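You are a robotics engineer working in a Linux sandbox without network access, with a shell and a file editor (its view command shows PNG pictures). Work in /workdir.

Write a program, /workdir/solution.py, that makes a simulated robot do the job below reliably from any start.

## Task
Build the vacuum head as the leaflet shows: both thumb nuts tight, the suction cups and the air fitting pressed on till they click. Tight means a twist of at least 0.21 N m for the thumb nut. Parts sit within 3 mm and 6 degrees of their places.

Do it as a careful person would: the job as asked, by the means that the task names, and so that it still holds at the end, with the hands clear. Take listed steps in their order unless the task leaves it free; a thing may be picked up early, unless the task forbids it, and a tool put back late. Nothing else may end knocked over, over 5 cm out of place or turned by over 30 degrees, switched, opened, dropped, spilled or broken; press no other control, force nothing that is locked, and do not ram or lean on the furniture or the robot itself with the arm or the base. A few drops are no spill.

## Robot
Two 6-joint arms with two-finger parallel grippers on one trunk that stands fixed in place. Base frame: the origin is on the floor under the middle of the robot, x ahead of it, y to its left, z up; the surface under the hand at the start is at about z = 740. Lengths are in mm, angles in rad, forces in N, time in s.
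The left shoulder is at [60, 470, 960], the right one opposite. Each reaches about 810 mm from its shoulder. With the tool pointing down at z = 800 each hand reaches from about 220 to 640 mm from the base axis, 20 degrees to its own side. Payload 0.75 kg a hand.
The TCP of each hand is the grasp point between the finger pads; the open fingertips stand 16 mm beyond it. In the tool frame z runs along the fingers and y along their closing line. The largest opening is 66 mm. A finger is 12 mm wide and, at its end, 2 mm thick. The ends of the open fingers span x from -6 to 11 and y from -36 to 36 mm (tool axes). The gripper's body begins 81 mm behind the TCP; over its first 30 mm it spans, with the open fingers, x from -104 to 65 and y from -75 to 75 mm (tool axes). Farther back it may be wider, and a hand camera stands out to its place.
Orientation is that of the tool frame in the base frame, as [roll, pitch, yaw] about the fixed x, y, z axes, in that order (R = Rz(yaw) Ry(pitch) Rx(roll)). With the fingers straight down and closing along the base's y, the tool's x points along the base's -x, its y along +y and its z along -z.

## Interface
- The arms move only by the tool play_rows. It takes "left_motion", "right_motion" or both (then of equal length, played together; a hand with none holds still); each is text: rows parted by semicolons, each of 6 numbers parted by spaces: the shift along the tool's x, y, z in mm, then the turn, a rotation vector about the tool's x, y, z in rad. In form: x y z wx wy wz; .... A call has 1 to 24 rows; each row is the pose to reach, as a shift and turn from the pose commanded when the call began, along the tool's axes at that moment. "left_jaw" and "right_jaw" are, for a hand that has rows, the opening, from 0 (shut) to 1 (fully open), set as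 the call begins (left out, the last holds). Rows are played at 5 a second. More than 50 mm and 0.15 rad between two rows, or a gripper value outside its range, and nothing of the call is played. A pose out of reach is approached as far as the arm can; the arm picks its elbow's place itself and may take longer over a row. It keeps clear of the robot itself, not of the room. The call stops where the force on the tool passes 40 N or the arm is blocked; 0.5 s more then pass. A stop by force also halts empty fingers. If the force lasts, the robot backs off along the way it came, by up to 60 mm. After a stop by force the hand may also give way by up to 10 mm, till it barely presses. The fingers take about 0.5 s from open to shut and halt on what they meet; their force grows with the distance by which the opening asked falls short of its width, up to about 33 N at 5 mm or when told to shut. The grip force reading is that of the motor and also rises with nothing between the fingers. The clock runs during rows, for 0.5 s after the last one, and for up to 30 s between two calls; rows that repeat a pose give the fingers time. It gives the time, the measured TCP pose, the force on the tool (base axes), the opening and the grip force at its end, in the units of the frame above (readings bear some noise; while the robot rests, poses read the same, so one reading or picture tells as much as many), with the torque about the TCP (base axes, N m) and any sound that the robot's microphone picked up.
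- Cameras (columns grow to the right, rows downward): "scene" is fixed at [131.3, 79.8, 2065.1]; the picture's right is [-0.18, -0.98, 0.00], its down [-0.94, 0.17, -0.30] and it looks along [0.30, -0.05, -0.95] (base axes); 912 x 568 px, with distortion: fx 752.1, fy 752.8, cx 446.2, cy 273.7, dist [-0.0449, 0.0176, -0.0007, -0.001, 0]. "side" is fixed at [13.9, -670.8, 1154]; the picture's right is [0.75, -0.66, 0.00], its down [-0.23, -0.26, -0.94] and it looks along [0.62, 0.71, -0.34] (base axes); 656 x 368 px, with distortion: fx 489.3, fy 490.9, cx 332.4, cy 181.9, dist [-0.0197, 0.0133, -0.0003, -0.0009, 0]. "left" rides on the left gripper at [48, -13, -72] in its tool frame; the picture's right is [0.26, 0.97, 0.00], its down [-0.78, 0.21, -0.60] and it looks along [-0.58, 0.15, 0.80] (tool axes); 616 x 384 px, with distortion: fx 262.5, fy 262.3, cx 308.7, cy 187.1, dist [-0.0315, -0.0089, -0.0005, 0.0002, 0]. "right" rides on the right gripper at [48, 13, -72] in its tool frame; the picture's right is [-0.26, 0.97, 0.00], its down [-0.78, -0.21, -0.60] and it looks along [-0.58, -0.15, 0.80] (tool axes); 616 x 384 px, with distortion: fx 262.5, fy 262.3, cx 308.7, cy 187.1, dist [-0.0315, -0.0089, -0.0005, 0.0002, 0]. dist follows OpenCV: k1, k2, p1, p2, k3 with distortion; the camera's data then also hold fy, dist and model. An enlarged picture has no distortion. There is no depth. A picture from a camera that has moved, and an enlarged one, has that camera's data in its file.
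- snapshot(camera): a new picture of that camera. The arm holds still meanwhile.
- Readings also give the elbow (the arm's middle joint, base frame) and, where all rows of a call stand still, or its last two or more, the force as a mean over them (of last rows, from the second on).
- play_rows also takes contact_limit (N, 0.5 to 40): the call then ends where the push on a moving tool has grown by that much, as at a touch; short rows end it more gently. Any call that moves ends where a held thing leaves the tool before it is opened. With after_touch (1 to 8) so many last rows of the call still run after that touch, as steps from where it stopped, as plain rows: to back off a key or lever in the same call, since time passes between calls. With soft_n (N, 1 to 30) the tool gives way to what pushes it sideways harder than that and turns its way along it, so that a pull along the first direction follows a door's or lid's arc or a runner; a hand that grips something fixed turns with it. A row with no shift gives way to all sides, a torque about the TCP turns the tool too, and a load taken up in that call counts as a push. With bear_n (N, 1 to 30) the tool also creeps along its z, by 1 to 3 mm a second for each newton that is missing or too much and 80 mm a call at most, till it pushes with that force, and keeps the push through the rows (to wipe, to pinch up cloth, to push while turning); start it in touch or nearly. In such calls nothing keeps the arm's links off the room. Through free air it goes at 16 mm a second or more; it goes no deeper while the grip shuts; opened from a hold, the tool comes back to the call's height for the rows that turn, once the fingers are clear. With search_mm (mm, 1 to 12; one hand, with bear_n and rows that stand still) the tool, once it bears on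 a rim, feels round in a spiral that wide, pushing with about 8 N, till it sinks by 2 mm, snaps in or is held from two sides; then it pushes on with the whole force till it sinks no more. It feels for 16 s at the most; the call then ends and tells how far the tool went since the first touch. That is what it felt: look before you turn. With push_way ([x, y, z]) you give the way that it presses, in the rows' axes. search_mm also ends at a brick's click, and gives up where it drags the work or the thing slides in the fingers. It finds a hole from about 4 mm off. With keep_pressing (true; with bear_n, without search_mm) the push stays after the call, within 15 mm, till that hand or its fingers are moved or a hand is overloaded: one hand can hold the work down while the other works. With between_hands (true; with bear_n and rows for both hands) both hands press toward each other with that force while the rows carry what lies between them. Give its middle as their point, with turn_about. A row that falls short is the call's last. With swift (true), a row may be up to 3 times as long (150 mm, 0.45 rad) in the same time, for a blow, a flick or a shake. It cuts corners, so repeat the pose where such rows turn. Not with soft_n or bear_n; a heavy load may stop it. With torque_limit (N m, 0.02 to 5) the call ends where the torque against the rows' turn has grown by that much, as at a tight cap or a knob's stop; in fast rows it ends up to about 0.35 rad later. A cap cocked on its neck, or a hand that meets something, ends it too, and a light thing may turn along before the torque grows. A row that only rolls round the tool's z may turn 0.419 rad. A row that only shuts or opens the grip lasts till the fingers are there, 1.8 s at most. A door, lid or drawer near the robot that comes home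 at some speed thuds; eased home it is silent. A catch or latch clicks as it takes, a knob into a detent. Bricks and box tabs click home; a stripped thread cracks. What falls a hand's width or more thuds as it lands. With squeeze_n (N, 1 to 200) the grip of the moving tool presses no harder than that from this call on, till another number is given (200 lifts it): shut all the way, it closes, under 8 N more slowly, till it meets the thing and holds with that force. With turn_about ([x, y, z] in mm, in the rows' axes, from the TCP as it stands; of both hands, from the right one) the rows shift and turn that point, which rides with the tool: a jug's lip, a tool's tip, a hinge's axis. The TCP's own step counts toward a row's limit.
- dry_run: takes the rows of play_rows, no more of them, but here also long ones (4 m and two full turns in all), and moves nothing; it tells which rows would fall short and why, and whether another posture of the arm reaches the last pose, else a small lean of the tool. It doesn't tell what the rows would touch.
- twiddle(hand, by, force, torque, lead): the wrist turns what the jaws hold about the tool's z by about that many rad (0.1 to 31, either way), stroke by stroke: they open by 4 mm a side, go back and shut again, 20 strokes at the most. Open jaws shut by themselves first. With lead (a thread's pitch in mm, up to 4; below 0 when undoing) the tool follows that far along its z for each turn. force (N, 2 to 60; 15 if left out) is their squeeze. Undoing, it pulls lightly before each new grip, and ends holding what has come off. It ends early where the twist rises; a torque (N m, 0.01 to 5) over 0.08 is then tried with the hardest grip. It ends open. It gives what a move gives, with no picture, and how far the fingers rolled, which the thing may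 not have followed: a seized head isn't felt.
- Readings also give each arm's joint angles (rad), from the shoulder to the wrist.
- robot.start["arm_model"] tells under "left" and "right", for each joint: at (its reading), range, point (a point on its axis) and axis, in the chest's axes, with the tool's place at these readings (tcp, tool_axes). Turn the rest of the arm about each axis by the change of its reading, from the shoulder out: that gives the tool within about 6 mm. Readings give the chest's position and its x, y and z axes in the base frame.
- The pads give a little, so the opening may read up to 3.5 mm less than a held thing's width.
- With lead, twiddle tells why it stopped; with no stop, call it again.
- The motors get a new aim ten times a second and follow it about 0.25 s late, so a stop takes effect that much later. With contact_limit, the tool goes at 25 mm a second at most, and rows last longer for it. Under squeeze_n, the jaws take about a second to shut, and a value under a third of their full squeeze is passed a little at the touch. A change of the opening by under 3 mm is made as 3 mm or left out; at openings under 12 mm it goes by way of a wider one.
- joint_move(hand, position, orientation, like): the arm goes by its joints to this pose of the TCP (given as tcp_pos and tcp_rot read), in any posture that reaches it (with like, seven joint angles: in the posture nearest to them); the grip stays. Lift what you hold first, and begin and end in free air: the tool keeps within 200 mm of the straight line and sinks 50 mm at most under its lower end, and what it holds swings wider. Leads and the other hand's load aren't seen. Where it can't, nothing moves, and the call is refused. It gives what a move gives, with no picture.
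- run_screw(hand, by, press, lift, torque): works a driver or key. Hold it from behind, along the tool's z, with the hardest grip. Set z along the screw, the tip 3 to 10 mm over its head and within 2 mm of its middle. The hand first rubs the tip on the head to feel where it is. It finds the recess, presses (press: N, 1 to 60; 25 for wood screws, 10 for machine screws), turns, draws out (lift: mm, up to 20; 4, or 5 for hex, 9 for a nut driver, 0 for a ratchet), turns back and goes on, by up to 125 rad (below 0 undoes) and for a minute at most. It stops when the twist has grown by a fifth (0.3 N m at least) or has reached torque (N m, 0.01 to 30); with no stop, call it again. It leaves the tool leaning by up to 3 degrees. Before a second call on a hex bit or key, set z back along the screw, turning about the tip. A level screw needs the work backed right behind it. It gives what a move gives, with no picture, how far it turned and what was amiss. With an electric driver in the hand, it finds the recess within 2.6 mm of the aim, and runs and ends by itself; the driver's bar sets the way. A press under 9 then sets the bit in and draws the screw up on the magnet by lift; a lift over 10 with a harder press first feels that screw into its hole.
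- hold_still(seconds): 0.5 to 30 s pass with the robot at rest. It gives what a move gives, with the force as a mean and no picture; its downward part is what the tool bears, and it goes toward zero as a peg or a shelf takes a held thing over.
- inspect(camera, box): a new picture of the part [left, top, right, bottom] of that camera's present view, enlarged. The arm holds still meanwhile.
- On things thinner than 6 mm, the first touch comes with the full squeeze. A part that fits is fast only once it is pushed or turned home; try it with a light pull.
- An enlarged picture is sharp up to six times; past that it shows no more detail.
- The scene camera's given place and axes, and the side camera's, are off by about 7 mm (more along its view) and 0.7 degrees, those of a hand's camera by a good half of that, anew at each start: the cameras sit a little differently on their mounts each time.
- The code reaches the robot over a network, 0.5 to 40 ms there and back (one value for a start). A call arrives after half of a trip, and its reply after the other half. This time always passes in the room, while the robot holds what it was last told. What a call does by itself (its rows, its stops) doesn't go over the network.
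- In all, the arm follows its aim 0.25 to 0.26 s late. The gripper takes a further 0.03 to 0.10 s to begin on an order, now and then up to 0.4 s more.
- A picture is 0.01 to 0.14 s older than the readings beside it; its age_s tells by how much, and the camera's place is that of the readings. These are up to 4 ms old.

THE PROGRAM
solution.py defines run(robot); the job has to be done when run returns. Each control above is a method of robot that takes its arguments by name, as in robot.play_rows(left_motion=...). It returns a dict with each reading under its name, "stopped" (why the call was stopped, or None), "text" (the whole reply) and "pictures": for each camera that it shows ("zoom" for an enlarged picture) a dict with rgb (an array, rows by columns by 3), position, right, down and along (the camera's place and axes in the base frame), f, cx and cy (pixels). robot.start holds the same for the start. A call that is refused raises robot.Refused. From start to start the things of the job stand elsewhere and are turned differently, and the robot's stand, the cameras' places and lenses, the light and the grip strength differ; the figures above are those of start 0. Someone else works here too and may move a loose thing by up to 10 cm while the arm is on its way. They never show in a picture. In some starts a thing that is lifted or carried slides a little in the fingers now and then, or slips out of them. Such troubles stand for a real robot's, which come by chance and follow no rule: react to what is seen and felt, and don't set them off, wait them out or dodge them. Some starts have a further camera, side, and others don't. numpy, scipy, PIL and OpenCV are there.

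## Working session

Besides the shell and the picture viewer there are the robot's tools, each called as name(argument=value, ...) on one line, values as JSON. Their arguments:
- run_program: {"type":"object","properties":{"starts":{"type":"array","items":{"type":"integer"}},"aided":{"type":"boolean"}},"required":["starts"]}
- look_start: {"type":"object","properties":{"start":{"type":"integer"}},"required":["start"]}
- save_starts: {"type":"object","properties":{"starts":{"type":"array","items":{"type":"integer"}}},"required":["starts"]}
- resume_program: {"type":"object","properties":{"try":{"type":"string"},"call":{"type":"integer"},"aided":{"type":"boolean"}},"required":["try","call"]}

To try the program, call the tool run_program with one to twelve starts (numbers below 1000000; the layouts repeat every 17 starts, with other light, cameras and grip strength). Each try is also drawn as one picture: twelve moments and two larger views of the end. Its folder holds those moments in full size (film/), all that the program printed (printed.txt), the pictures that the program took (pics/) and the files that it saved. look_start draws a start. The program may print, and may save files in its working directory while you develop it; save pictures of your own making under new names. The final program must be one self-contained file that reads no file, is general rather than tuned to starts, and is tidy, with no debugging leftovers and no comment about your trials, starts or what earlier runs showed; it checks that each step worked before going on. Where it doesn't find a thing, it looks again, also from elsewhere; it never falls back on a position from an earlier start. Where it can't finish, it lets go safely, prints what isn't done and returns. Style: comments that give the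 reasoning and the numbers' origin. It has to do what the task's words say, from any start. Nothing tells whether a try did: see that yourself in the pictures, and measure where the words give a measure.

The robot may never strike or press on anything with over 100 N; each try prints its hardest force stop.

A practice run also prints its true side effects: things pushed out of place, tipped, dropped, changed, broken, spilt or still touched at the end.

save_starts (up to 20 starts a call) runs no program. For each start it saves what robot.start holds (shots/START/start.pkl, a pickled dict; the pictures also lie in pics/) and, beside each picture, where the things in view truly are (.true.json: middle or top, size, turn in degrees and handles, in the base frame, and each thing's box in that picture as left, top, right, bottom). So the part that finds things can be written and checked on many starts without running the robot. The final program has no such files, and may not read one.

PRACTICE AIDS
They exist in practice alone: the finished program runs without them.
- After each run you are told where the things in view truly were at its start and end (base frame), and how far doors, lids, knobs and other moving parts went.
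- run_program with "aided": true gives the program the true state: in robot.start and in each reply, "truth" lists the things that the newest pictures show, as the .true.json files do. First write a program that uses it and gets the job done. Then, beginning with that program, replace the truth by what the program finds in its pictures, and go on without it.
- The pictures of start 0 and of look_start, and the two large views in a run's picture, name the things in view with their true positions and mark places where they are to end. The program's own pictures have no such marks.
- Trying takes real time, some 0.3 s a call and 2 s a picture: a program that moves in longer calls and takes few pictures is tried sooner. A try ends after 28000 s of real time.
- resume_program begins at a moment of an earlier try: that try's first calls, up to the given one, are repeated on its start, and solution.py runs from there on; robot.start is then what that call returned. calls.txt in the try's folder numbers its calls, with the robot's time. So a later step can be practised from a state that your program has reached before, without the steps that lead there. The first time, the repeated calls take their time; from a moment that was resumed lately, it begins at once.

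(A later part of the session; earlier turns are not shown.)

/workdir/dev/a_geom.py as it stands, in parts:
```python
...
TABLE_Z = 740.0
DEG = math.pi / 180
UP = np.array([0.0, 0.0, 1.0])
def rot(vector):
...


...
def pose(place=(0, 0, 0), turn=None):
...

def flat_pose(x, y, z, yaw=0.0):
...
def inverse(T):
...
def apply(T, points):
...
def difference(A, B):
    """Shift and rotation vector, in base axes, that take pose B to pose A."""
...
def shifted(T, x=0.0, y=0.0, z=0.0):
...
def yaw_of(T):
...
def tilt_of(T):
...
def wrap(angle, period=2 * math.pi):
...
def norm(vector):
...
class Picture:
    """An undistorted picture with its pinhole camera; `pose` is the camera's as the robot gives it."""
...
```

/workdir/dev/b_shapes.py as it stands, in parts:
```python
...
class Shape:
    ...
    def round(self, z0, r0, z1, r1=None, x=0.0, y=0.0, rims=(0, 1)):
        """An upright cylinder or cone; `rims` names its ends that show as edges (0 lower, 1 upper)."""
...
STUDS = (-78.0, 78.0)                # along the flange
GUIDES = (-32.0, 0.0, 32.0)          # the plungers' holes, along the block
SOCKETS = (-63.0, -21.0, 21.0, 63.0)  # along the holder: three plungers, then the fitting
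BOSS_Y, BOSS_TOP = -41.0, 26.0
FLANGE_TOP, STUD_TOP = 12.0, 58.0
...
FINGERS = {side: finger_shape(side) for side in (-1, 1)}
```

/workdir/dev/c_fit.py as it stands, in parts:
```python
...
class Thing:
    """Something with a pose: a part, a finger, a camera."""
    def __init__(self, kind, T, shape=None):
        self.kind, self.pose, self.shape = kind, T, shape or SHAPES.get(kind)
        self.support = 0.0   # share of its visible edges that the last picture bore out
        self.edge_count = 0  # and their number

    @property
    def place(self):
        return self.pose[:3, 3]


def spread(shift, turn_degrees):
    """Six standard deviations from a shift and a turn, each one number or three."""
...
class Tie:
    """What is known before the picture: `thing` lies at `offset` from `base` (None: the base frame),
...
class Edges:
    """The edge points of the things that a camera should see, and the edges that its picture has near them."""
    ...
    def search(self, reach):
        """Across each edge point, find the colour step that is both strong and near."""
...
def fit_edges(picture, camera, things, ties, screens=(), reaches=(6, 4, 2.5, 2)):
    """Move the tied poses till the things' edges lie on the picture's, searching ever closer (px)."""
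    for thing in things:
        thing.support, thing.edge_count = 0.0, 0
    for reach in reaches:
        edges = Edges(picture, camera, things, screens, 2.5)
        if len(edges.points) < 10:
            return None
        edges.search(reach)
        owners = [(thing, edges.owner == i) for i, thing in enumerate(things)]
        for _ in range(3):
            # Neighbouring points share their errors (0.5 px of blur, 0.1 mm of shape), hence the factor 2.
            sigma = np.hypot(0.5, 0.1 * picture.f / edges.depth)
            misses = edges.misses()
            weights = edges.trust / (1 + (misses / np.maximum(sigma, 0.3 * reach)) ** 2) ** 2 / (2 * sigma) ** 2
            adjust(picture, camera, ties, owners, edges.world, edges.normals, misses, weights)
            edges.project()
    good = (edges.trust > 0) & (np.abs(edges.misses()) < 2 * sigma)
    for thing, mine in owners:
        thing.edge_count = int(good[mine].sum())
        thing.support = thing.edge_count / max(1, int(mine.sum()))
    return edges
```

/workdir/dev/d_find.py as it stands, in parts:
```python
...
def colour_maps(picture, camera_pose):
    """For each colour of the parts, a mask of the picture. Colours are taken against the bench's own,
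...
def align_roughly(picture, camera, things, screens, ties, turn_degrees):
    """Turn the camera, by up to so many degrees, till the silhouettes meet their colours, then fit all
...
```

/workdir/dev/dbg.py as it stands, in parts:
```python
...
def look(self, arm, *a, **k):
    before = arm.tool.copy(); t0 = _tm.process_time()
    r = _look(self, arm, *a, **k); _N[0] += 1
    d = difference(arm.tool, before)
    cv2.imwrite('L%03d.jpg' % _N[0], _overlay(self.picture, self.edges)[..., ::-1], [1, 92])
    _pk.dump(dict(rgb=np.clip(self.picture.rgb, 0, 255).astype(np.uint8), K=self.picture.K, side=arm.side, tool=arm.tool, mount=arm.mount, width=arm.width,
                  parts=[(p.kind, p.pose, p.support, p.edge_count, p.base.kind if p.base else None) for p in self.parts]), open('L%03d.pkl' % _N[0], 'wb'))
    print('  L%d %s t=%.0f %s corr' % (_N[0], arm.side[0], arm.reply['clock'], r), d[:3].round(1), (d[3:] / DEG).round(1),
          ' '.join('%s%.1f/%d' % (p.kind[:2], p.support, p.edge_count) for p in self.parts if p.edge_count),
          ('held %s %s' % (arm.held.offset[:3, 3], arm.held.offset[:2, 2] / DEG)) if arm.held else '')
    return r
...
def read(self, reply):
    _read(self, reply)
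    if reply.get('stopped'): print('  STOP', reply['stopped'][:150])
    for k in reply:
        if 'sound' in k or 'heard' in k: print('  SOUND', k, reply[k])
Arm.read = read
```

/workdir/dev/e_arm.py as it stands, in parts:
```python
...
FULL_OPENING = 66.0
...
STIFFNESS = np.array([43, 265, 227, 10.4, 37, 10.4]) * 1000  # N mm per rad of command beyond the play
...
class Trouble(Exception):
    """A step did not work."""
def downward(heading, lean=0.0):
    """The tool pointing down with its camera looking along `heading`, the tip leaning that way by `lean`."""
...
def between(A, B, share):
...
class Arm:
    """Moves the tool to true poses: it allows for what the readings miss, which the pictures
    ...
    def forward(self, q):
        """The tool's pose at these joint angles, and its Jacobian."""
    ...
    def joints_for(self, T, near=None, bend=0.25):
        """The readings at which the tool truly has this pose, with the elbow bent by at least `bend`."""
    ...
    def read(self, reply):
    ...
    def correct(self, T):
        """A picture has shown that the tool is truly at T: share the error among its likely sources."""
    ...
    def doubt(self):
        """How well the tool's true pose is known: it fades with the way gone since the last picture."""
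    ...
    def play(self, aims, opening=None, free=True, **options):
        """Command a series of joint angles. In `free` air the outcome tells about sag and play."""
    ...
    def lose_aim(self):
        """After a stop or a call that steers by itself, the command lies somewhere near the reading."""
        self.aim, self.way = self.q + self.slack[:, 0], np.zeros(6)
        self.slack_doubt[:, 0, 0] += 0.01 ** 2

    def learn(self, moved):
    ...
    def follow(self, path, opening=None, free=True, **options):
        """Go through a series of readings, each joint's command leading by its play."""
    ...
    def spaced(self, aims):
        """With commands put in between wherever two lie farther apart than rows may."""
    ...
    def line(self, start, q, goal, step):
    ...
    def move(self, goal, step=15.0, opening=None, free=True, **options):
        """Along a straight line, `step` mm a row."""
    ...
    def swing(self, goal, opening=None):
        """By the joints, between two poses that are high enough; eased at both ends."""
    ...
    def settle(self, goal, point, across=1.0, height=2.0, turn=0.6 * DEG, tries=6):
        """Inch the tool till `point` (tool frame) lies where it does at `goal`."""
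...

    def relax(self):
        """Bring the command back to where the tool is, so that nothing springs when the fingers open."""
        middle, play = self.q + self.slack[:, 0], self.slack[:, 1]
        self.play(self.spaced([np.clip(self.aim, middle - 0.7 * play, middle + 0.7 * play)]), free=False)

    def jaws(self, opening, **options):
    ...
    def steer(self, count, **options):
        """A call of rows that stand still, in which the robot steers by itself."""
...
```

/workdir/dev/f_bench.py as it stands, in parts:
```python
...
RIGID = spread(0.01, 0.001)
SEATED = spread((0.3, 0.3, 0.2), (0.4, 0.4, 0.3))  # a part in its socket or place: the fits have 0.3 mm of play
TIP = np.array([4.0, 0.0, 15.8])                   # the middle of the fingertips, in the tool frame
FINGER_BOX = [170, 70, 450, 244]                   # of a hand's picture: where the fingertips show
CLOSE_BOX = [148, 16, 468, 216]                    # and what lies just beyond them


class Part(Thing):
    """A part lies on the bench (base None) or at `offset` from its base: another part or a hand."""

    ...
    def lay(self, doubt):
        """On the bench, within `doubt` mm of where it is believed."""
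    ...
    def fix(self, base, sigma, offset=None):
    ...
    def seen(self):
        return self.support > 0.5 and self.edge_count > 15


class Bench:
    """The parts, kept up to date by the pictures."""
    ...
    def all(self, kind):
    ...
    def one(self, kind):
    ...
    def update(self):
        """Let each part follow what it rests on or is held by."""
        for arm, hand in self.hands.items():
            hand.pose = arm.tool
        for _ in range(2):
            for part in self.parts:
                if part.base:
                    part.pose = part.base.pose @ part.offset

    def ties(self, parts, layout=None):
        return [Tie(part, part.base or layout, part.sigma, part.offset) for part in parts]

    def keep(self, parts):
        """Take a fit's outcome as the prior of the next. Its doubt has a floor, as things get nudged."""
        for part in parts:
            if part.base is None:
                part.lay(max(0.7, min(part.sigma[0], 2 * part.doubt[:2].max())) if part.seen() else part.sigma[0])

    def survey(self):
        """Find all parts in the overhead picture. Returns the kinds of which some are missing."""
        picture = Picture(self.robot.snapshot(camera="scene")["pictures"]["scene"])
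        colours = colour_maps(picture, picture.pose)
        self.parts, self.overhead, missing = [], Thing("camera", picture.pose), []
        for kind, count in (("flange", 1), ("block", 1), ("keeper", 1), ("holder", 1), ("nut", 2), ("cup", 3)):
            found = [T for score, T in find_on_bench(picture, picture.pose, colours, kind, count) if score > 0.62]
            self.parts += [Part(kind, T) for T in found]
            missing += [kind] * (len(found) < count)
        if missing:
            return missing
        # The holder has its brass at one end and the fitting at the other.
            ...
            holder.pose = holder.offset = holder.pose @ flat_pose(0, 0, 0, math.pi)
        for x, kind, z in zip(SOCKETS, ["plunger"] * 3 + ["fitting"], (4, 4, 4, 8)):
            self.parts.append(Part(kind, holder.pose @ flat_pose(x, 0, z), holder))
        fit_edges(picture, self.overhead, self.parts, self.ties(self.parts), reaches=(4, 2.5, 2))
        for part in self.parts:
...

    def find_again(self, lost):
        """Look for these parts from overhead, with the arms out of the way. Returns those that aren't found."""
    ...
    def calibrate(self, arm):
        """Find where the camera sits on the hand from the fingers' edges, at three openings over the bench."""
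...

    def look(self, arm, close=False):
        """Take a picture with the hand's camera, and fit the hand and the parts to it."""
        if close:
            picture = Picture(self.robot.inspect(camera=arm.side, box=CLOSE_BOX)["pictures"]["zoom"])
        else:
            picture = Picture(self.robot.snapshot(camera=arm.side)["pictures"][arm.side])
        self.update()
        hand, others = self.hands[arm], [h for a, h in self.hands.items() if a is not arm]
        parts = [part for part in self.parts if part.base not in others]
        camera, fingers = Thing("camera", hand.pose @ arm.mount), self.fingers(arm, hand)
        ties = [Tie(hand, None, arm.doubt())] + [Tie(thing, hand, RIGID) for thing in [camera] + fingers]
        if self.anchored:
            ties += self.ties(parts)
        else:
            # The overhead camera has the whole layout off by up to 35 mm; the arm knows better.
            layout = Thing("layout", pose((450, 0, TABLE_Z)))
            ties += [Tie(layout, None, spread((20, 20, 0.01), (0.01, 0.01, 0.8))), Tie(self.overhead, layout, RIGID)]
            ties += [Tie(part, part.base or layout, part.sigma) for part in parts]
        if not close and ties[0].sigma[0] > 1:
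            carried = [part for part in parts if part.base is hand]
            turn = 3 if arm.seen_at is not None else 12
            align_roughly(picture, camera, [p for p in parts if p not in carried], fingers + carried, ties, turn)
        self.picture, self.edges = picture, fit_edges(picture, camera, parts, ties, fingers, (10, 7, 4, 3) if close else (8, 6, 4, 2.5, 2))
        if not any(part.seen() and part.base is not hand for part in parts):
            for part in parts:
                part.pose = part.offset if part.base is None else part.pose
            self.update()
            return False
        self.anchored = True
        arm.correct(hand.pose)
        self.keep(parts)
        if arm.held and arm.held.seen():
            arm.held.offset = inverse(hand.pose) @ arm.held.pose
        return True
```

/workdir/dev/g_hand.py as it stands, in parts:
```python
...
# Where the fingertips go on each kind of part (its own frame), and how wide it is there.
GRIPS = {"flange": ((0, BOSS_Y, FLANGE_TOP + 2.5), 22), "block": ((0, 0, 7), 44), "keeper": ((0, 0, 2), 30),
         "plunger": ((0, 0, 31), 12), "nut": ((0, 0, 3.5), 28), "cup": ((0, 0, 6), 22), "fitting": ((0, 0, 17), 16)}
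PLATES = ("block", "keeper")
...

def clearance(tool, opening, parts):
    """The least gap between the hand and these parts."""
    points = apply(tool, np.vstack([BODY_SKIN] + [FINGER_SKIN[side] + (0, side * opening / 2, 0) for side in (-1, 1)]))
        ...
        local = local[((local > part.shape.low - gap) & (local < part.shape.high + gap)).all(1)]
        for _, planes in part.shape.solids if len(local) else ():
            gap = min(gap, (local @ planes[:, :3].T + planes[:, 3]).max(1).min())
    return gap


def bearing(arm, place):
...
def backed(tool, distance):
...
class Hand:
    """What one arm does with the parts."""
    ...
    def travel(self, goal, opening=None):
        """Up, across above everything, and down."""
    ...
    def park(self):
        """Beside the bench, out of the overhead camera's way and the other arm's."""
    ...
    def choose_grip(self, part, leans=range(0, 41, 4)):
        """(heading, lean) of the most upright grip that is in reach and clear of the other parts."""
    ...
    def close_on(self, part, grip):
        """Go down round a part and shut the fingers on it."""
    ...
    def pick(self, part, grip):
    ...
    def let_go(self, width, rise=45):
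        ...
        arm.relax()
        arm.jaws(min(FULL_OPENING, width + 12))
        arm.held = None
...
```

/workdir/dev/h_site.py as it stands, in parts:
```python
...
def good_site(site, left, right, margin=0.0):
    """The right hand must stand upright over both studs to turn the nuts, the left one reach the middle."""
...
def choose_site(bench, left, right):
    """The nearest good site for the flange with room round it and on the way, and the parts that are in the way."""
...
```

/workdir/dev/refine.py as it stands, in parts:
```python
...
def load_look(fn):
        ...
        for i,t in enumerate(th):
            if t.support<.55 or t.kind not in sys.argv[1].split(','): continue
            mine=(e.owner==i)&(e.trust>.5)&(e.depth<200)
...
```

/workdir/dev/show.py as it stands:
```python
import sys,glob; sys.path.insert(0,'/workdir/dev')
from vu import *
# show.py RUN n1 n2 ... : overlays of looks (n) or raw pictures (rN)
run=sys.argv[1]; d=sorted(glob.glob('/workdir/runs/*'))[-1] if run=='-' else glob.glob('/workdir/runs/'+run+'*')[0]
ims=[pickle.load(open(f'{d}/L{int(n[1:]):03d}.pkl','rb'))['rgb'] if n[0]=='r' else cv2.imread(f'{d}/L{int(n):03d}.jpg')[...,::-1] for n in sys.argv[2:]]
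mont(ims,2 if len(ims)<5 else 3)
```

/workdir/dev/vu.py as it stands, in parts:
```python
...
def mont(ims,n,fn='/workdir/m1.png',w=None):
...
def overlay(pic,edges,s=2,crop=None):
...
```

```bash
cd /workdir && python3 - <<'E'
import re
def sub(fn,a,b,cnt=1):
    s=open(fn).read(); assert a in s,(fn,a); open(fn,'w').write(s.replace(a,b,cnt))
sub('dev/c_fit.py','''        self.support = 0.0   # share of its visible edges that the last picture bore out
        self.edge_count = 0  # and their number

    @property
    def place(self):
        return self.pose[:3, 3]
''','''        self.expected = self.matched = 0  # edge points that the last picture should show, and did

    @property
    def place(self):
        return self.pose[:3, 3]

    @property
    def support(self):
        return self.matched / max(1, self.expected)
''')
sub('dev/c_fit.py','thing.support, thing.edge_count = 0.0, 0','thing.expected = thing.matched = 0')
sub('dev/c_fit.py','''        thing.edge_count = int(good[mine].sum())
        thing.support = thing.edge_count / max(1, int(mine.sum()))
''','''        thing.expected, thing.matched = int(mine.sum()), int(good[mine].sum())
''')
sub('dev/f_bench.py','''        return self.support > 0.5 and self.edge_count > 15
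''','''        return self.support > 0.55 and self.matched > 15

    def missed(self):
        return self.support <= 0.55 and self.expected > 25
''')
s=open('dev/f_bench.py').read()
i=s.index('    def look(self, arm, close=False):')
s=s[:i]+'''    def look(self, arm, close=False):
        """Take a picture with the hand's camera, and fit the hand and the parts to it. Parts that aren't
        where they should be are left out of a second fit. Returns whether the hand's pose was found."""
        if close:
            picture = Picture(self.robot.inspect(camera=arm.side, box=CLOSE_BOX)["pictures"]["zoom"])
        else:
            picture = Picture(self.robot.snapshot(camera=arm.side)["pictures"][arm.side])
        self.update()
        hand = self.hands[arm]
        if arm.held:
            self.find_in_hand(picture, arm)
        parts = [part for part in self.parts if part.base is hand or part.base not in self.hands.values()]
        self.fit_view(picture, arm, parts, [], close)
        missed = [part for part in parts if part.missed() or part.base in parts and part.base.missed()]
        if missed and len(missed) < len(parts):
            self.update()
            self.fit_view(picture, arm, [part for part in parts if part not in missed], missed, close)
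        found = any(part.seen() and part.base is not hand for part in parts)
        if found:
            arm.correct(hand.pose)
            for part in parts:
                if part.base is None and part.seen():
                    part.lay(max(0.7, min(part.sigma[0], 2 * part.doubt[:2].max())))  # at least 0.7, as things get nudged
                elif part.base is None and not self.anchored:
                    part.pose = self.layout.pose @ inverse(LAYOUT) @ part.offset
                    part.lay(part.sigma[0])
                elif part.base is hand and part.seen():
                    part.offset = inverse(hand.pose) @ part.pose
            if not self.anchored:
                self.overhead.pose, self.anchored = self.layout.pose @ inverse(LAYOUT) @ self.overhead.pose, True
        self.update()
        return found

    def fit_view(self, picture, arm, parts, screens, close):
        hand = self.hands[arm]
        camera, fingers = Thing("camera", hand.pose @ arm.mount), self.fingers(arm, hand)
        ties = [Tie(hand, None, arm.doubt())] + [Tie(thing, hand, RIGID) for thing in [camera] + fingers]
        # Until a hand has seen it, the whole layout may be off by 35 mm, as the overhead camera's aim is.
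        self.layout = None if self.anchored else Thing("layout", LAYOUT)
        if self.layout:
            ties.append(Tie(self.layout, None, spread((20, 20, 0.01), (0.01, 0.01, 0.8))))
        ties += [Tie(part, part.base or self.layout, part.sigma) for part in parts]
        carried = [part for part in parts if part.base is hand]
        if not close and ties[0].sigma[0] > 1:
            align_roughly(picture, camera, [part for part in parts if part not in carried], fingers + carried + screens, ties,
                          3 if arm.seen_at is not None else 12)
        self.picture = picture
        self.edges = fit_edges(picture, camera, parts, ties, fingers + screens, (10, 7, 4, 3) if close else (8, 6, 4, 2.5, 2))
        for part in parts:  # what rests on a part bears that part out as well
            if part.base in parts and part.seen():
                part.base.expected += part.expected
                part.base.matched += part.matched

    def find_in_hand(self, picture, arm):
        """Fit the held part alone. If that goes badly, it has slid or swivelled between the pads: try those ways too."""
        hand, part = self.hands[arm], arm.held
        camera, start = Thing("camera", hand.pose @ arm.mount), part.offset
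        screens = self.fingers(arm, hand) + [p for p in self.parts if p is not part and norm(p.place - part.place) < 110]
        best, scale = (0, start), picture.f / 260
        for x, z, degrees in SLIPS:
            pivot = pose(TIP - (0, 0, 4))
            part.pose = hand.pose @ pivot @ pose((x, 0, z), rot((0, degrees * DEG, 0))) @ inverse(pivot) @ start
            fit_edges(picture, camera, [part], [Tie(part, hand, part.sigma)], screens, np.array([6, 4, 2]) * scale)
            merit = part.matched * part.support * (1 if (x, z, degrees) == (0, 0, 0) else 0.85)
            if part.seen() and merit > best[0]:
                best = merit, inverse(hand.pose) @ part.pose
            if part.seen() and part.support > 0.85:
                break
        part.fix(hand, part.sigma, best[1])
'''
s=s.replace('''CLOSE_BOX = [148, 16, 468, 216]                    # and what lies just beyond them
''','''CLOSE_BOX = [148, 16, 468, 216]                    # and what lies just beyond them
LAYOUT = pose((450, 0, TABLE_Z))                   # the middle of the parts
SLIPS = sorted(((x, z, degrees) for x in (0, -3, 3) for z in (0, -3, 3, 6) for degrees in (0, -7, 7)),
               key=lambda slip: abs(slip[0]) + abs(slip[1]) + abs(slip[2]) / 2)
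''')
a=s.index('    def keep(self, parts):'); b=s.index('    def survey(self):')
s=s[:a]+s[b:]
s=s.replace('''            for part in self.parts:
                if part.base:
                    part.pose = part.base.pose @ part.offset
''','''            for part in self.parts:
                part.pose = part.base.pose @ part.offset if part.base else part.offset
''')
s=s.replace('''    def ties(self, parts, layout=None):
        return [Tie(part, part.base or layout, part.sigma, part.offset) for part in parts]

''','')
s=s.replace("self.ties(self.parts), reaches","[Tie(part, part.base, part.sigma) for part in self.parts], reaches")
s=s.replace('''        for x, kind, z in zip(SOCKETS''','''        for x, kind, z in zip(SOCKETS''')
open('dev/f_bench.py','w').write(s)
sub('dev/e_arm.py','''        self.aim, self.way = self.q + self.slack[:, 0], np.zeros(6)
        self.slack_doubt[:, 0, 0] += 0.01 ** 2
''','''        exact = "commanded pose is now the measured one" in self.reply["text"]
        self.aim, self.way = self.q + (0 if exact else self.slack[:, 0]), np.zeros(6)
        self.slack_doubt[:, 0, 0] += (0.003 if exact else 0.012) ** 2
''')
sub('dev/e_arm.py','''    def relax(self):''','''    def press(self, goal, point, newtons):
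        """Command `goal` and, on top of it, what the joints will yield under a downward push at `point`
        (tool frame). So the push is upright, where a plainly deeper command would drag inward and tip the tool."""
        q = self.line(self.tool, self.q, goal, 50)[-1]
        T, jacobian = self.forward(q + self.offsets)
        force = -UP * newtons
        yields = jacobian.T @ np.r_[force, np.cross(T[:3, :3] @ point, force)] / STIFFNESS
        self.way = np.clip((q - self.q + yields) / 0.003, -1, 1)
        aim = q + yields + self.slack[:, 0] + self.slack[:, 1] * self.way
        return self.play(self.spaced([self.aim + (aim - self.aim) * share for share in (0.25, 0.5, 0.75, 1, 1)]), free=False)

    def relax(self):''')
sub('dev/dbg.py',"(p.kind[:2], p.support, p.edge_count) for p in self.parts if p.edge_count)","(p.kind[:2], p.support, p.matched) for p in self.parts if p.matched>10 or p.missed())")
sub('dev/dbg.py',"p.support, p.edge_count, p.base","p.support, p.matched, p.base")
sub('dev/dbg.py','''    for k in reply:
        if 'sound' in k or 'heard' in k: print('  SOUND', k, reply[k])
''','''    for l in reply.get('text','').split('\\n'):
        if l and ': [' not in l and not l.startswith(('clock','left_','right_','chest','stopped in')): print('  TEXT', l[:400])
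''')
sub('dev/refine.py',"t.support<.55","t.support<.55")
E
cat > dev/i_fit.py <<'E'


# ---------------------------------------------------------------- fitting a part to the head

def offer(part, seat, heading, lift):
    """The tool's pose at which the held part stands upright `lift` above `seat` (base frame)."""
    if part.kind in PLATES:
        turn = rot((0, 0, heading + wrap(yaw_of(seat) - heading, math.pi)))
        ends = np.sign(part.offset[0, 0])  # the tool's x points against its heading
        return pose(seat[:3, 3] + UP * lift, turn @ np.diag([-ends, -ends, 1])) @ inverse(part.offset)
    axis = part.offset[:3, 2]
    turn = downward(heading, math.atan2(-axis[0], -axis[2]))
    turn = rot(np.cross(turn @ axis, UP)) @ turn
    return pose(seat[:3, 3] + UP * lift - turn @ part.offset[:3, 3], turn)


class Mating:
    """Brings the held part onto its seat on the flange. It first meets its mate `rim` above the seat."""

    def __init__(self, hand, seat, rim):
        self.hand, self.arm, self.bench, self.part = hand, hand.arm, hand.bench, hand.arm.held
        self.flange, self.seat, self.rim = hand.bench.one("flange"), seat, rim
        self.heading = self.choose_heading()

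    def choose_heading(self):
        """As near to straight out from the shoulder as leaves the opened fingers room among the other parts."""
        radial = bearing(self.arm, self.flange.place)
        if self.part.kind in PLATES:
            return radial
        others, choices = [part for part in self.bench.parts if part is not self.part], []
        for degrees in range(-120, 121, 15):
            tools = [offer(self.part, self.flange.pose @ self.seat, radial + degrees * DEG, lift) for lift in (0, self.rim + 30)]
            if all(self.arm.joints_for(tool, bend=0.3) is not None for tool in tools):
                gap = clearance(tools[0], GRIPS[self.part.kind][1] + 8, others, above=apply(self.flange.pose, self.seat[:3, 3])[2] + 26 * (self.part.kind == "plunger"))
                choices.append((0.1 * abs(degrees) + 4 * max(0, 8 - gap), radial + degrees * DEG))
        if not choices:
            raise Trouble("the %s arm doesn't reach the %s's place" % (self.arm.side, self.part.kind))
        print('   heading', (min(choices)[1] - radial) / DEG, min(choices)[0])
        return min(choices)[1]

    def goal(self, lift):
        return offer(self.part, self.flange.pose @ self.seat, self.heading, lift)

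    def foot(self):
        return apply(self.arm.tool, self.part.offset[:3, 3])

    def lift(self):
        return self.foot()[2] - apply(self.flange.pose, self.seat[:3, 3])[2]

    def error(self):
        """What the foot lacks in x and y, and the part in its turn about the upright."""
        turn = difference(self.goal(0), self.arm.tool)[5] if self.part.kind in PLATES else 0.0
        return np.r_[(apply(self.flange.pose, self.seat[:3, 3]) - self.foot())[:2], turn]

    def say(self, what):
        print('   %s: t %.0f lift %.1f (rim %.0f) err' % (what, self.arm.reply['clock'], self.lift(), self.rim), self.error() * (1, 1, 1 / DEG), 'tilt %.1f' % (tilt_of(self.arm.tool @ self.part.offset) / DEG), self.arm.force, self.arm.width)

    def line_up(self):
        self.hand.travel(self.goal(self.rim + 30))
        self.hand.look()
        self.arm.move(self.goal(self.rim + 10), step=8)
        self.hand.look(close=True)

    def engage(self, depth=3.0):
        arm = self.arm
        for attempt in range(5):
            arm.move(self.goal(self.rim + 5), step=8)
            arm.settle(self.goal(self.rim + 4), self.part.offset[:3, 3], across=0.8, turn=0.4 * DEG)
            self.say('before search')
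            arm.steer(5, bear_n=6, search_mm=4, push_way=list(arm.tool[:3, :3].T @ -UP))
            self.say('after search')
            arm.lose_aim()
            self.hand.look(close=True)
            self.say('seen')
            if self.lift() < self.rim - depth and norm(self.error()[:2]) < 3:
                return True
            arm.move(self.goal(self.rim + 15), step=8, free=False)
            self.hand.look(close=True)
        return False

    def lower(self):
        for deeper in (1.5, 3, 5):
            self.arm.move(self.goal(-deeper), step=4, free=False)
            self.say('lowered')
            self.hand.look(close=True)
            self.say('seen')
            if self.lift() < 1.5:
                return True
        return False
E
python3 - <<'E'
def sub(fn,a,b,cnt=1):
    s=open(fn).read(); assert a in s,(fn,a); open(fn,'w').write(s.replace(a,b,cnt))
sub('/workdir/dev/g_hand.py','''def clearance(tool, opening, parts):
    """The least gap between the hand and these parts."""''','''def clearance(tool, opening, parts, above=TABLE_Z):
    """The least gap between the hand and these parts, counting their solids that reach `above` a height."""''')
sub('/workdir/dev/g_hand.py','''        for _, planes in part.shape.solids if len(local) else ():
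            gap = min(gap, (local @ planes[:, :3].T + planes[:, 3]).max(1).min())''','''        for corners, planes in part.shape.solids if len(local) else ():
            if apply(part.pose, corners)[:, 2].max() > above + 1:
                gap = min(gap, (local @ planes[:, :3].T + planes[:, 3]).max(1).min())''')
sub('/workdir/dev/g_hand.py','"block": ((0, 0, 7), 44)','"block": ((0, 0, 10), 44)')
sub('/workdir/dev/g_hand.py','arm.jaws(min(FULL_OPENING, width + 12))','arm.jaws(min(FULL_OPENING, width + 7))')
E
cat > dev/x1.py <<'E'

def run(robot):
    left,right=Arm(robot,'left'),Arm(robot,'right'); B=Bench(robot,[left,right]); L,R=Hand(left,B),Hand(right,B)
    L.park(); R.park(); print(B.survey()); F=B.one('flange')
    for H,s in((L,1),(R,-1)):
        H.arm.swing(pose((350,s*380,900),downward(0))); print(B.calibrate(H.arm))
        c=F.place[:2]+[-90,s*120]; H.arm.swing(pose((*c,920),downward(bearing(H.arm,c)))); H.look(); H.park()
    site,bl=choose_site(B,left,right)
    for k in range(3):
        grips=[(H.choose_grip(F)[::-1],i) for i,H in enumerate((L,R))]; g,i=min(grips); H=(L,R)[i]; A=H.arm
        H.close_on(F,g[::-1]); H.look(); rel=inverse(F.pose)@A.tool; start=F.pose
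        A.follow([A.joints_for(shifted(between(start,site,s)@rel,z=1),bend=.1) for s in np.linspace(0,1.1,30)],free=False)
        F.pose=A.tool@inverse(rel); print('dragged',F.place,yaw_of(F.pose)/DEG,site[:3,3],A.force,A.width); F.lay(5)
        H.let_go(22); H.park(); print(B.find_again([F]),F.place,yaw_of(F.pose)/DEG)
        if good_site(F.pose,left,right,15): break
    def view(H):
        h=bearing(H.arm,F.place); H.travel(backed(pose(F.place+UP*40,downward(h,.2)),80),66); H.look()
    def mate(H,p,seat,rim,leans):
        g=H.choose_grip(p,leans); print('==',p.kind,'grip',np.array(g)/DEG); H.pick(p,g); print('width',H.arm.width)
        f=Mating(H,seat,rim); f.line_up(); return f
    def done(H,p,seat):
        H.let_go(GRIPS[p.kind][1]); p.fix(F,SEATED,seat); H.look(); print('== seated',p.kind,p.seen())
    view(L); b=B.one('block'); seat=flat_pose(0,0,FLANGE_TOP); f=mate(L,b,seat,46,range(8,30,4))
    if not f.engage(): return
    f.lower(); done(L,b,seat); L.park()
    for p,x in zip(B.all('plunger'),GUIDES[::-1]):
        seat=flat_pose(x,0,FLANGE_TOP); f=mate(R,p,seat,24,range(12,41,4))
        if not f.engage(): return
        f.lower(); done(R,p,seat)
    R.park()
    view(L); b=B.one('keeper'); seat=flat_pose(0,0,36); f=mate(L,b,seat,25,range(4,30,4))
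    if not f.engage(6): return
    f.lower(); done(L,b,seat); L.park()
    for p,x in zip(B.all('nut'),STUDS):
        seat=flat_pose(x,0,46); f=mate(R,p,seat,12,[0]); A=right
        A.move(f.goal(17),step=8); A.settle(f.goal(16),p.offset[:3,3],across=.7); f.say('before')
        A.steer(5,bear_n=4,search_mm=3,push_way=list(A.tool[:3,:3].T@-UP)); A.lose_aim(); f.say('after'); R.look(True); f.say('seen')
        A.press(f.goal(f.lift()),p.offset[:3,3],3); f.say('pressed')
        for k in range(4):
            A.read(robot.twiddle(hand='right',by=25,force=15,torque=.35,lead=1.25)); A.lose_aim(); f.say('twiddled'); print(A.q,A.reply['right_ft_torque'])
            R.look(True); R.look()
            if 'twist' in A.reply['text']: break
        done(R,p,seat)
    for p,x in zip(B.all('cup'),GUIDES):
        seat=flat_pose(x,0,62); f=mate(R,p,seat,8,range(8,41,4)); A=right
        f.engage(1.5)
        for n in (5,12,20,28):
            A.press(f.goal(0),p.offset[:3,3],n); f.say('pressed %d'%n)
        R.look(True); f.say('seen'); done(R,p,seat)
    p=B.one('fitting'); seat=flat_pose(0,BOSS_Y,14); f=mate(R,p,seat,12,range(8,41,4)); A=right
    f.engage(1.5)
    for n in (5,12,20,28):
        A.press(f.goal(0),p.offset[:3,3],n); f.say('pressed %d'%n)
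    R.look(True); f.say('seen'); done(R,p,seat); R.park()
E
dev/mk.sh g_hand.py h_site.py i_fit.py dbg.py x1.py
```

```text
(no output)
```

run_program(starts=[3], aided=true)

```text
start 3: the program crashed; ended at 292 s after 175 calls; force stops 0; side effects: none; picture: runs/016_start3/film.png
truly, at the start (base frame, mm): flange plate middle [527.0, 24.0, 769.0], turned -85.0 degrees; guide block middle [433.0, 260.0, 752.0], turned -53.0 degrees; keeper plate middle [601.0, 280.0, 745.0], turned -92.0 degrees; brass plunger middle [574.0, -234.0, 773.0], turned -91.0 degrees; brass plunger middle [573.0, -276.0, 773.0], turned -91.0 degrees; brass plunger middle [573.0, -318.0, 773.0], turned -91.0 degrees; suction cup middle [486.0, -144.0, 751.0], turned -119.0 degrees; suction cup middle [425.0, -279.0, 751.0], turned -53.0 degrees; suction cup middle [474.0, -228.0, 751.0], turned -73.0 degrees; thumb nut middle [359.0, -89.0, 748.0], turned -53.0 degrees; thumb nut middle [368.0, -192.0, 748.0], turned -105.0 degrees; air fitting middle [572.0, -360.0, 766.0], turned -91.0 degrees; plunger holder middle [573.0, -297.0, 750.0], turned -91.0 degrees
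truly, at the end (base frame, mm): flange plate middle [357.0, -10.0, 769.0], turned -49.0 degrees; guide block middle [357.0, -10.0, 764.0], turned -49.0 degrees; keeper plate middle [601.0, 280.0, 745.0], turned -92.0 degrees; brass plunger middle [378.0, -33.0, 781.0], turned -45.0 degrees; brass plunger middle [572.0, -277.0, 773.0], turned -90.0 degrees; brass plunger middle [572.0, -319.0, 773.0], turned -90.0 degrees; suction cup middle [486.0, -144.0, 751.0], turned -119.0 degrees; suction cup middle [425.0, -279.0, 751.0], turned -53.0 degrees; suction cup middle [474.0, -228.0, 751.0], turned -73.0 degrees; thumb nut middle [359.0, -89.0, 748.0], turned -53.0 degrees; thumb nut middle [368.0, -192.0, 748.0], turned -105.0 degrees; air fitting middle [572.0, -361.0, 766.0], turned -90.0 degrees; plunger holder middle [572.0, -298.0, 750.0], turned -90.0 degrees; leaflet middle [803.0, 10.0, 873.0], turned -101.0 degrees
6] [0.2 0.3 0.1] ho0.9/687 pl0.9/91 pl0.9/94 pl0.9/84 fi0.7/70 
  L24 r t=241 True corr [-0.2 -0.   0.1] [-0.  0. -0.] ho0.9/815 pl0.9/115 pl0.9/115 pl0.9/107 fi0.9/98 
  L25 r t=247 True corr [-0.   0.1 -0.4] [-0.1  0.1  0. ] ho0.9/699 pl0.9/93 pl0.9/114 pl0.9/129 fi0.7/25 
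width 10.7
   heading 0.0 0.0
  L26 r t=255 True corr [-1.7  1.2  1.2] [ 0.6 -0.4  0. ] fl1.0/728 bl1.0/581 ke0.9/115 cu0.9/62 pl0.9/158 held [ 8.87 -0.63 46.49] [-11.56   0.54]
  L27 r t=257 True corr [-0.  -0.1 -0.8] [ 0.1 -0.1  0. ] fl0.9/1127 bl1.0/888 pl0.9/292 held [ 9.08 -0.46 45.88] [-11.58   0.59]
   before search: t 260 lift 27.6 (rim 24) err [-0.26  0.63  0.  ] tilt 0.6 [-0.8 -2.2  0. ] 10.7
   after search: t 280 lift -0.6 (rim 24) err [-2.06  2.09  0.  ] tilt 0.4 [-1.9 -4.5  6.6] 10.7
  L28 r t=280 True corr [-0.2  0.2 -0. ] [ 0.  0. -0.] fl0.4/494 bl0.6/324 nu1.0/24 pl0.9/142 held [ 9.45 -0.5  45.84] [-12.5    0.42]
   seen: t 280 lift -0.7 (rim 24) err [-1.72  2.25  0.  ] tilt 0.6 [-1.9 -4.5  6.6] 10.7
   lowered: t 281 lift -1.1 (rim 24) err [-1.88  1.72  0.  ] tilt 0.4 [-0.4 -2.2  7.9] 10.7
  L29 r t=281 True corr [-0.  0.  0.] [ 0.  0. -0.] fl0.4/466 bl0.6/302 nu1.0/27 pl1.0/146 held [ 9.87 -0.54 45.73] [-12.93   0.5 ]
   seen: t 281 lift -1.1 (rim 24) err [-1.67  2.08  0.  ] tilt 0.8 [-0.4 -2.2  7.9] 10.7
  L30 r t=286 True corr [-0.5  1.   0.5] [-0.3 -0.   0. ] fl0.7/763 bl0.9/490 ke0.9/126 nu0.9/40 cu1.0/84 pl0.9/80 
== seated plunger True
== plunger grip [ 5.52 12.  ]
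  L31 r t=292 False corr [0. 0. 0.] [0. 0. 0.] ho0.2/73 pl0.4/34 pl0.4/39 fi0.4/26 
Traceback (most recent call last):
  File "solution.py", line 1328, in run
    seat=flat_pose(x,0,FLANGE_TOP); f=mate(R,p,seat,24,range(12,41,4))
                                      ~~~~^^^^^^^^^^^^^^^^^^^^^^^^^^^^
  File "solution.py", line 1320, in mate
    g=H.choose_grip(p,leans); print('==',p.kind,'grip',np.array(g)/DEG); H.pick(p,g); print('width',H.arm.width)
                                                                         ~~~~~~^^^^^
  File "solution.py", line 1114, in pick
    self.close_on(part, grip)
    ~~~~~~~~~~~~~^^^^^^^^^^^^
  File "solution.py", line 1100, in close_on
    raise Trouble("the %s is not where it was" % part.kind)
<run_path>.Trouble: the plunger is not where it was
```

```bash
cd /workdir && sed -n 1,45p runs/016_start3/printed.txt | cut -c1-200; python3 dev/show.py - 27 28 30 31
```

```text
[]
True
  L1 l t=28 True corr [ 1.3 -0.9  1.5] [-1.8  0.  -0.1] fl0.9/335 bl0.4/71 ke1.0/225 nu0.8/41 
True
  L2 r t=48 True corr [1.9 1.8 2.5] [ 0.3  0.2 -1.5] fl0.9/345 ke1.0/93 ho0.9/220 cu1.0/55 cu1.0/30 pl0.9/50 pl0.8/41 
  L3 l t=64 True corr [-0.4 -1.2  0.7] [0.3 0.1 0.1] fl0.8/582 ke0.9/16 
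  L4 l t=65 True corr [-0.   0.  -0.1] [-0. -0.  0.] fl0.8/689 
  L5 l t=72 True corr [-0.   0.  -0.5] [ 0. -0.  0.] fl0.8/550 
dragged [341.95   0.01 740.27] -23.92661957796118 [350.   0. 740.] [0.2 3.1 0.6] 20.2
[] [360.  -8. 740.] -51.000000000000355
  L6 l t=104 True corr [-0.4  0.5  1.1] [-0.2  0.3 -0.1] fl0.9/366 ho0.9/194 nu0.8/24 nu0.7/62 cu1.0/60 cu1.0/59 cu1.0/65 pl0.8/27 pl1.0/21 pl0.8/11 
  L7 l t=106 True corr [-0.2  0.3 -0.4] [ 0.  0. -0.] fl0.7/532 ho0.9/31 nu0.8/21 nu0.8/91 cu1.0/66 cu1.0/72 cu1.0/72 
  L8 l t=112 True corr [-0.1 -0.  -0.3] [ 0.  -0.1 -0. ] fl0.7/472 nu0.8/97 cu1.0/35 cu1.0/29 
dragged [349.69   0.11 740.47] -28.286463677539675 [350.   0. 740.] [-2.9  3.2 -0.4] 21.2
[] [360.  -8. 740.] -48.00000000000037
  L9 l t=143 True corr [ 0.3 -0.3  0.9] [0.  0.1 0. ] fl0.9/382 ho0.9/197 nu0.8/16 nu0.8/66 cu1.0/59 cu1.0/62 cu1.0/65 pl0.9/30 pl0.9/23 pl0.9/14 fi1.0/12 
  L10 l t=145 True corr [-0.4  0.3 -0.7] [-0.1 -0.  -0.1] fl0.8/501 ho0.9/38 nu0.8/31 nu0.8/88 cu1.0/67 cu1.0/76 cu1.0/73 
  L11 l t=149 True corr [-0.  -0.1  0.3] [-0.  -0.1  0. ] fl0.7/469 nu0.8/92 cu1.0/36 cu1.0/31 
dragged [348.16   0.34 740.26] -28.507250021730652 [350.   0. 740.] [ 0.3 -4.3  4.9] 21.4
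[] [358.  -6. 740.] -48.00000000000037
  L12 l t=180 True corr [0.6 1.  0.7] [-0.1  0.2  0. ] fl0.9/461 ho0.9/227 nu0.8/27 nu0.7/64 cu1.0/54 cu1.0/54 cu1.0/59 pl0.8/34 pl0.9/33 pl0.9/32 fi0.7/15 
== block grip [-53.51   8.  ]
  L13 l t=184 True corr [ 0.2  0.2 -2.5] [-0.  -0.3  0. ] bl1.0/369 ke1.0/187 ho0.8/17 
  L14 l t=186 True corr [-0.  -0.1  0.2] [ 0.1  0.1 -0. ] bl1.0/530 ke1.0/134 ho0.8/17 
  L15 l t=190 True corr [ 0.1  0.1 -0. ] [ 0. -0.  0.] bl1.0/647 ke1.0/45 
width 43.6
  L16 l t=198 True corr [0.1 0.1 3.5] [0.1 0.3 0. ] fl0.9/112 bl1.0/638 ho0.9/203 nu0.7/25 cu1.0/32 pl0.9/38 pl0.8/33 pl0.8/31 fi0.7/16 held [ 5.69 -0.2  25.57] [-7.64  0.07]
  L17 l t=200 True corr [-0.4 -0.3 -0.2] [-0.2  0.2 -0.1] fl0.8/228 bl1.0/593 nu1.0/19 held [ 5.67  0.01 25.48] [-7.67 -0.17]
   before search: t 205 lift 47.9 (rim 46) err [ 0.63 -1.42 -0.13] tilt 0.6 [ 1.8 -4.5 -4.4] 43.6
  STOP stopped in row 5 (left hand): it sank and bears again, or is held from two sides; the commanded pose is now the measured one
   after search: t 217 lift 3.1 (rim 46) err [ 2.38 -2.39 -0.12] tilt 0.6 [-1.5  2.1 -0.3] 43.6
  L18 l t=217 True corr [ 0.7 -0.8 -1.3] [-0.4 -0.1 -0. ] fl0.8/458 bl1.0/598 held [ 5.73  0.01 25.26] [-7.54 -0.16]
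   seen: t 217 lift 2.0 (rim 46) err [ 1.08 -0.79  0.2 ] tilt 0.1 [-1.5  2.1 -0.3] 43.6
   lowered: t 218 lift 2.2 (rim 46) err [0.43 0.28 0.2 ] tilt 0.3 [-2.3  2.7 -3.9] 43.6
  L19 l t=218 True corr [0. 0. 0.] [-0.  -0.1  0. ] fl0.8/481 bl1.0/598 held [ 5.72 -0.   25.26] [-7.54 -0.13]
   seen: t 218 lift 2.2 (rim 46) err [0.19 0.24 0.18] tilt 0.4 [-2.3  2.7 -3.9] 43.6
   lowered: t 220 lift 2.3 (rim 46) err [0.14 0.3  0.12] tilt 0.4 [-3.2  3.9 -3.6] 43.6
  L20 l t=220 True corr [-0.  0.  0.] [-0. -0.  0.] fl0.8/483 bl1.0/597 held [ 5.73 -0.   25.26] [-7.55 -0.12]
   seen: t 220 lift 2.3 (rim 46) err [0.16 0.27 0.12] tilt 0.4 [-3.2  3.9 -3.6] 43.6
   lowered: t 221 lift 3.6 (rim 46) err [-0.92  1.    0.07] tilt 0.5 [-4.6  6.1 -3.5] 43.6
  L21 l t=221 True corr [-0.3  0.2 -0.1] [ 0. -0. -0.] fl0.8/471 bl1.0/598 held [ 5.73 -0.01 25.26] [-7.55 -0.12]
   seen: t 221 lift 3.5 (rim 46) err [0.09 0.28 0.1 ] tilt 0.5 [-4.6  6.1 -3.5] 43.6
  L22 l t=225 True corr [0.5 0.1 0.3] [ 0.5 -0.2 -0. ] fl0.9/610 bl0.9/277 ho0.9/250 nu0.6/33 cu1.0/58 cu1.0/64 pl0.8/34 pl0.8/34 pl0.8/31 fi0.7/17 
== seated block True
== plunger grip [ 9.44 12.  ]
```

View /workdir/m1.png

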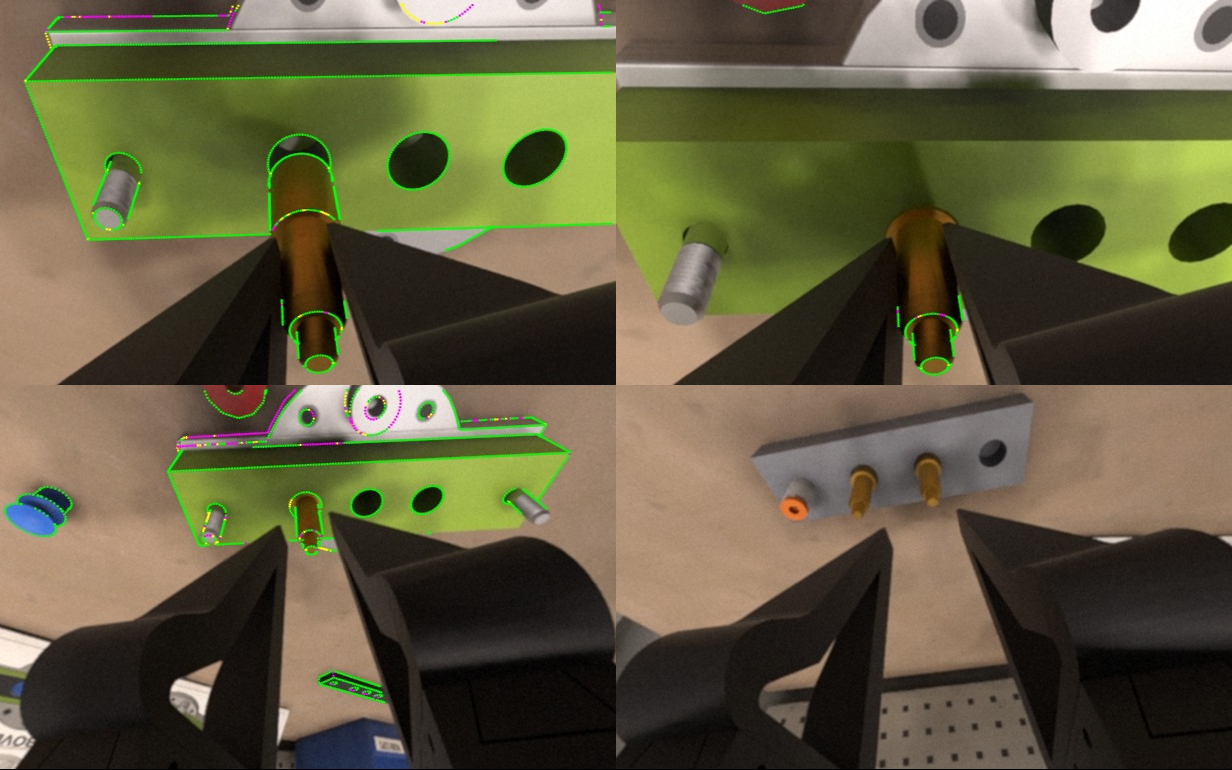

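```bash
cd /workdir && cat > dev/t13.py <<'E'
import sys,glob; sys.path.insert(0,'/workdir/dev')
from refine import *
d,pic=load_look('/workdir/runs/016_start3/L031.pkl')
cam=Thing('cam',d['tool']@d['mount']); th=[Thing(k,T) for k,T,*_ in d['parts']]
fing=[Thing('finger',d['tool']@pose((0,s*(d['width']/2),0)),FINGERS[s]) for s in(-1,1)]
e=Edges(pic,cam,th,fing,2.5); e.search(6); a=overlay(pic,e,1)
C=colour_maps(pic,cam.pose); m=np.dstack([C['brass'],C['bench'],C['grey']]).astype(np.uint8)*255
r=align_roughly(pic,cam,th,fing,[Tie(cam,None,spread(3,.65))],3); print({t.kind:round(v,2) for t,v in r.items()})
e=Edges(pic,cam,th,fing,2.5); e.search(6); b=overlay(pic,e,1)
mont([a,m,b],2)
E
python3 dev/t13.py
```

```text
{'holder': 0.84, 'plunger': 0.67, 'fitting': 0.4}
```

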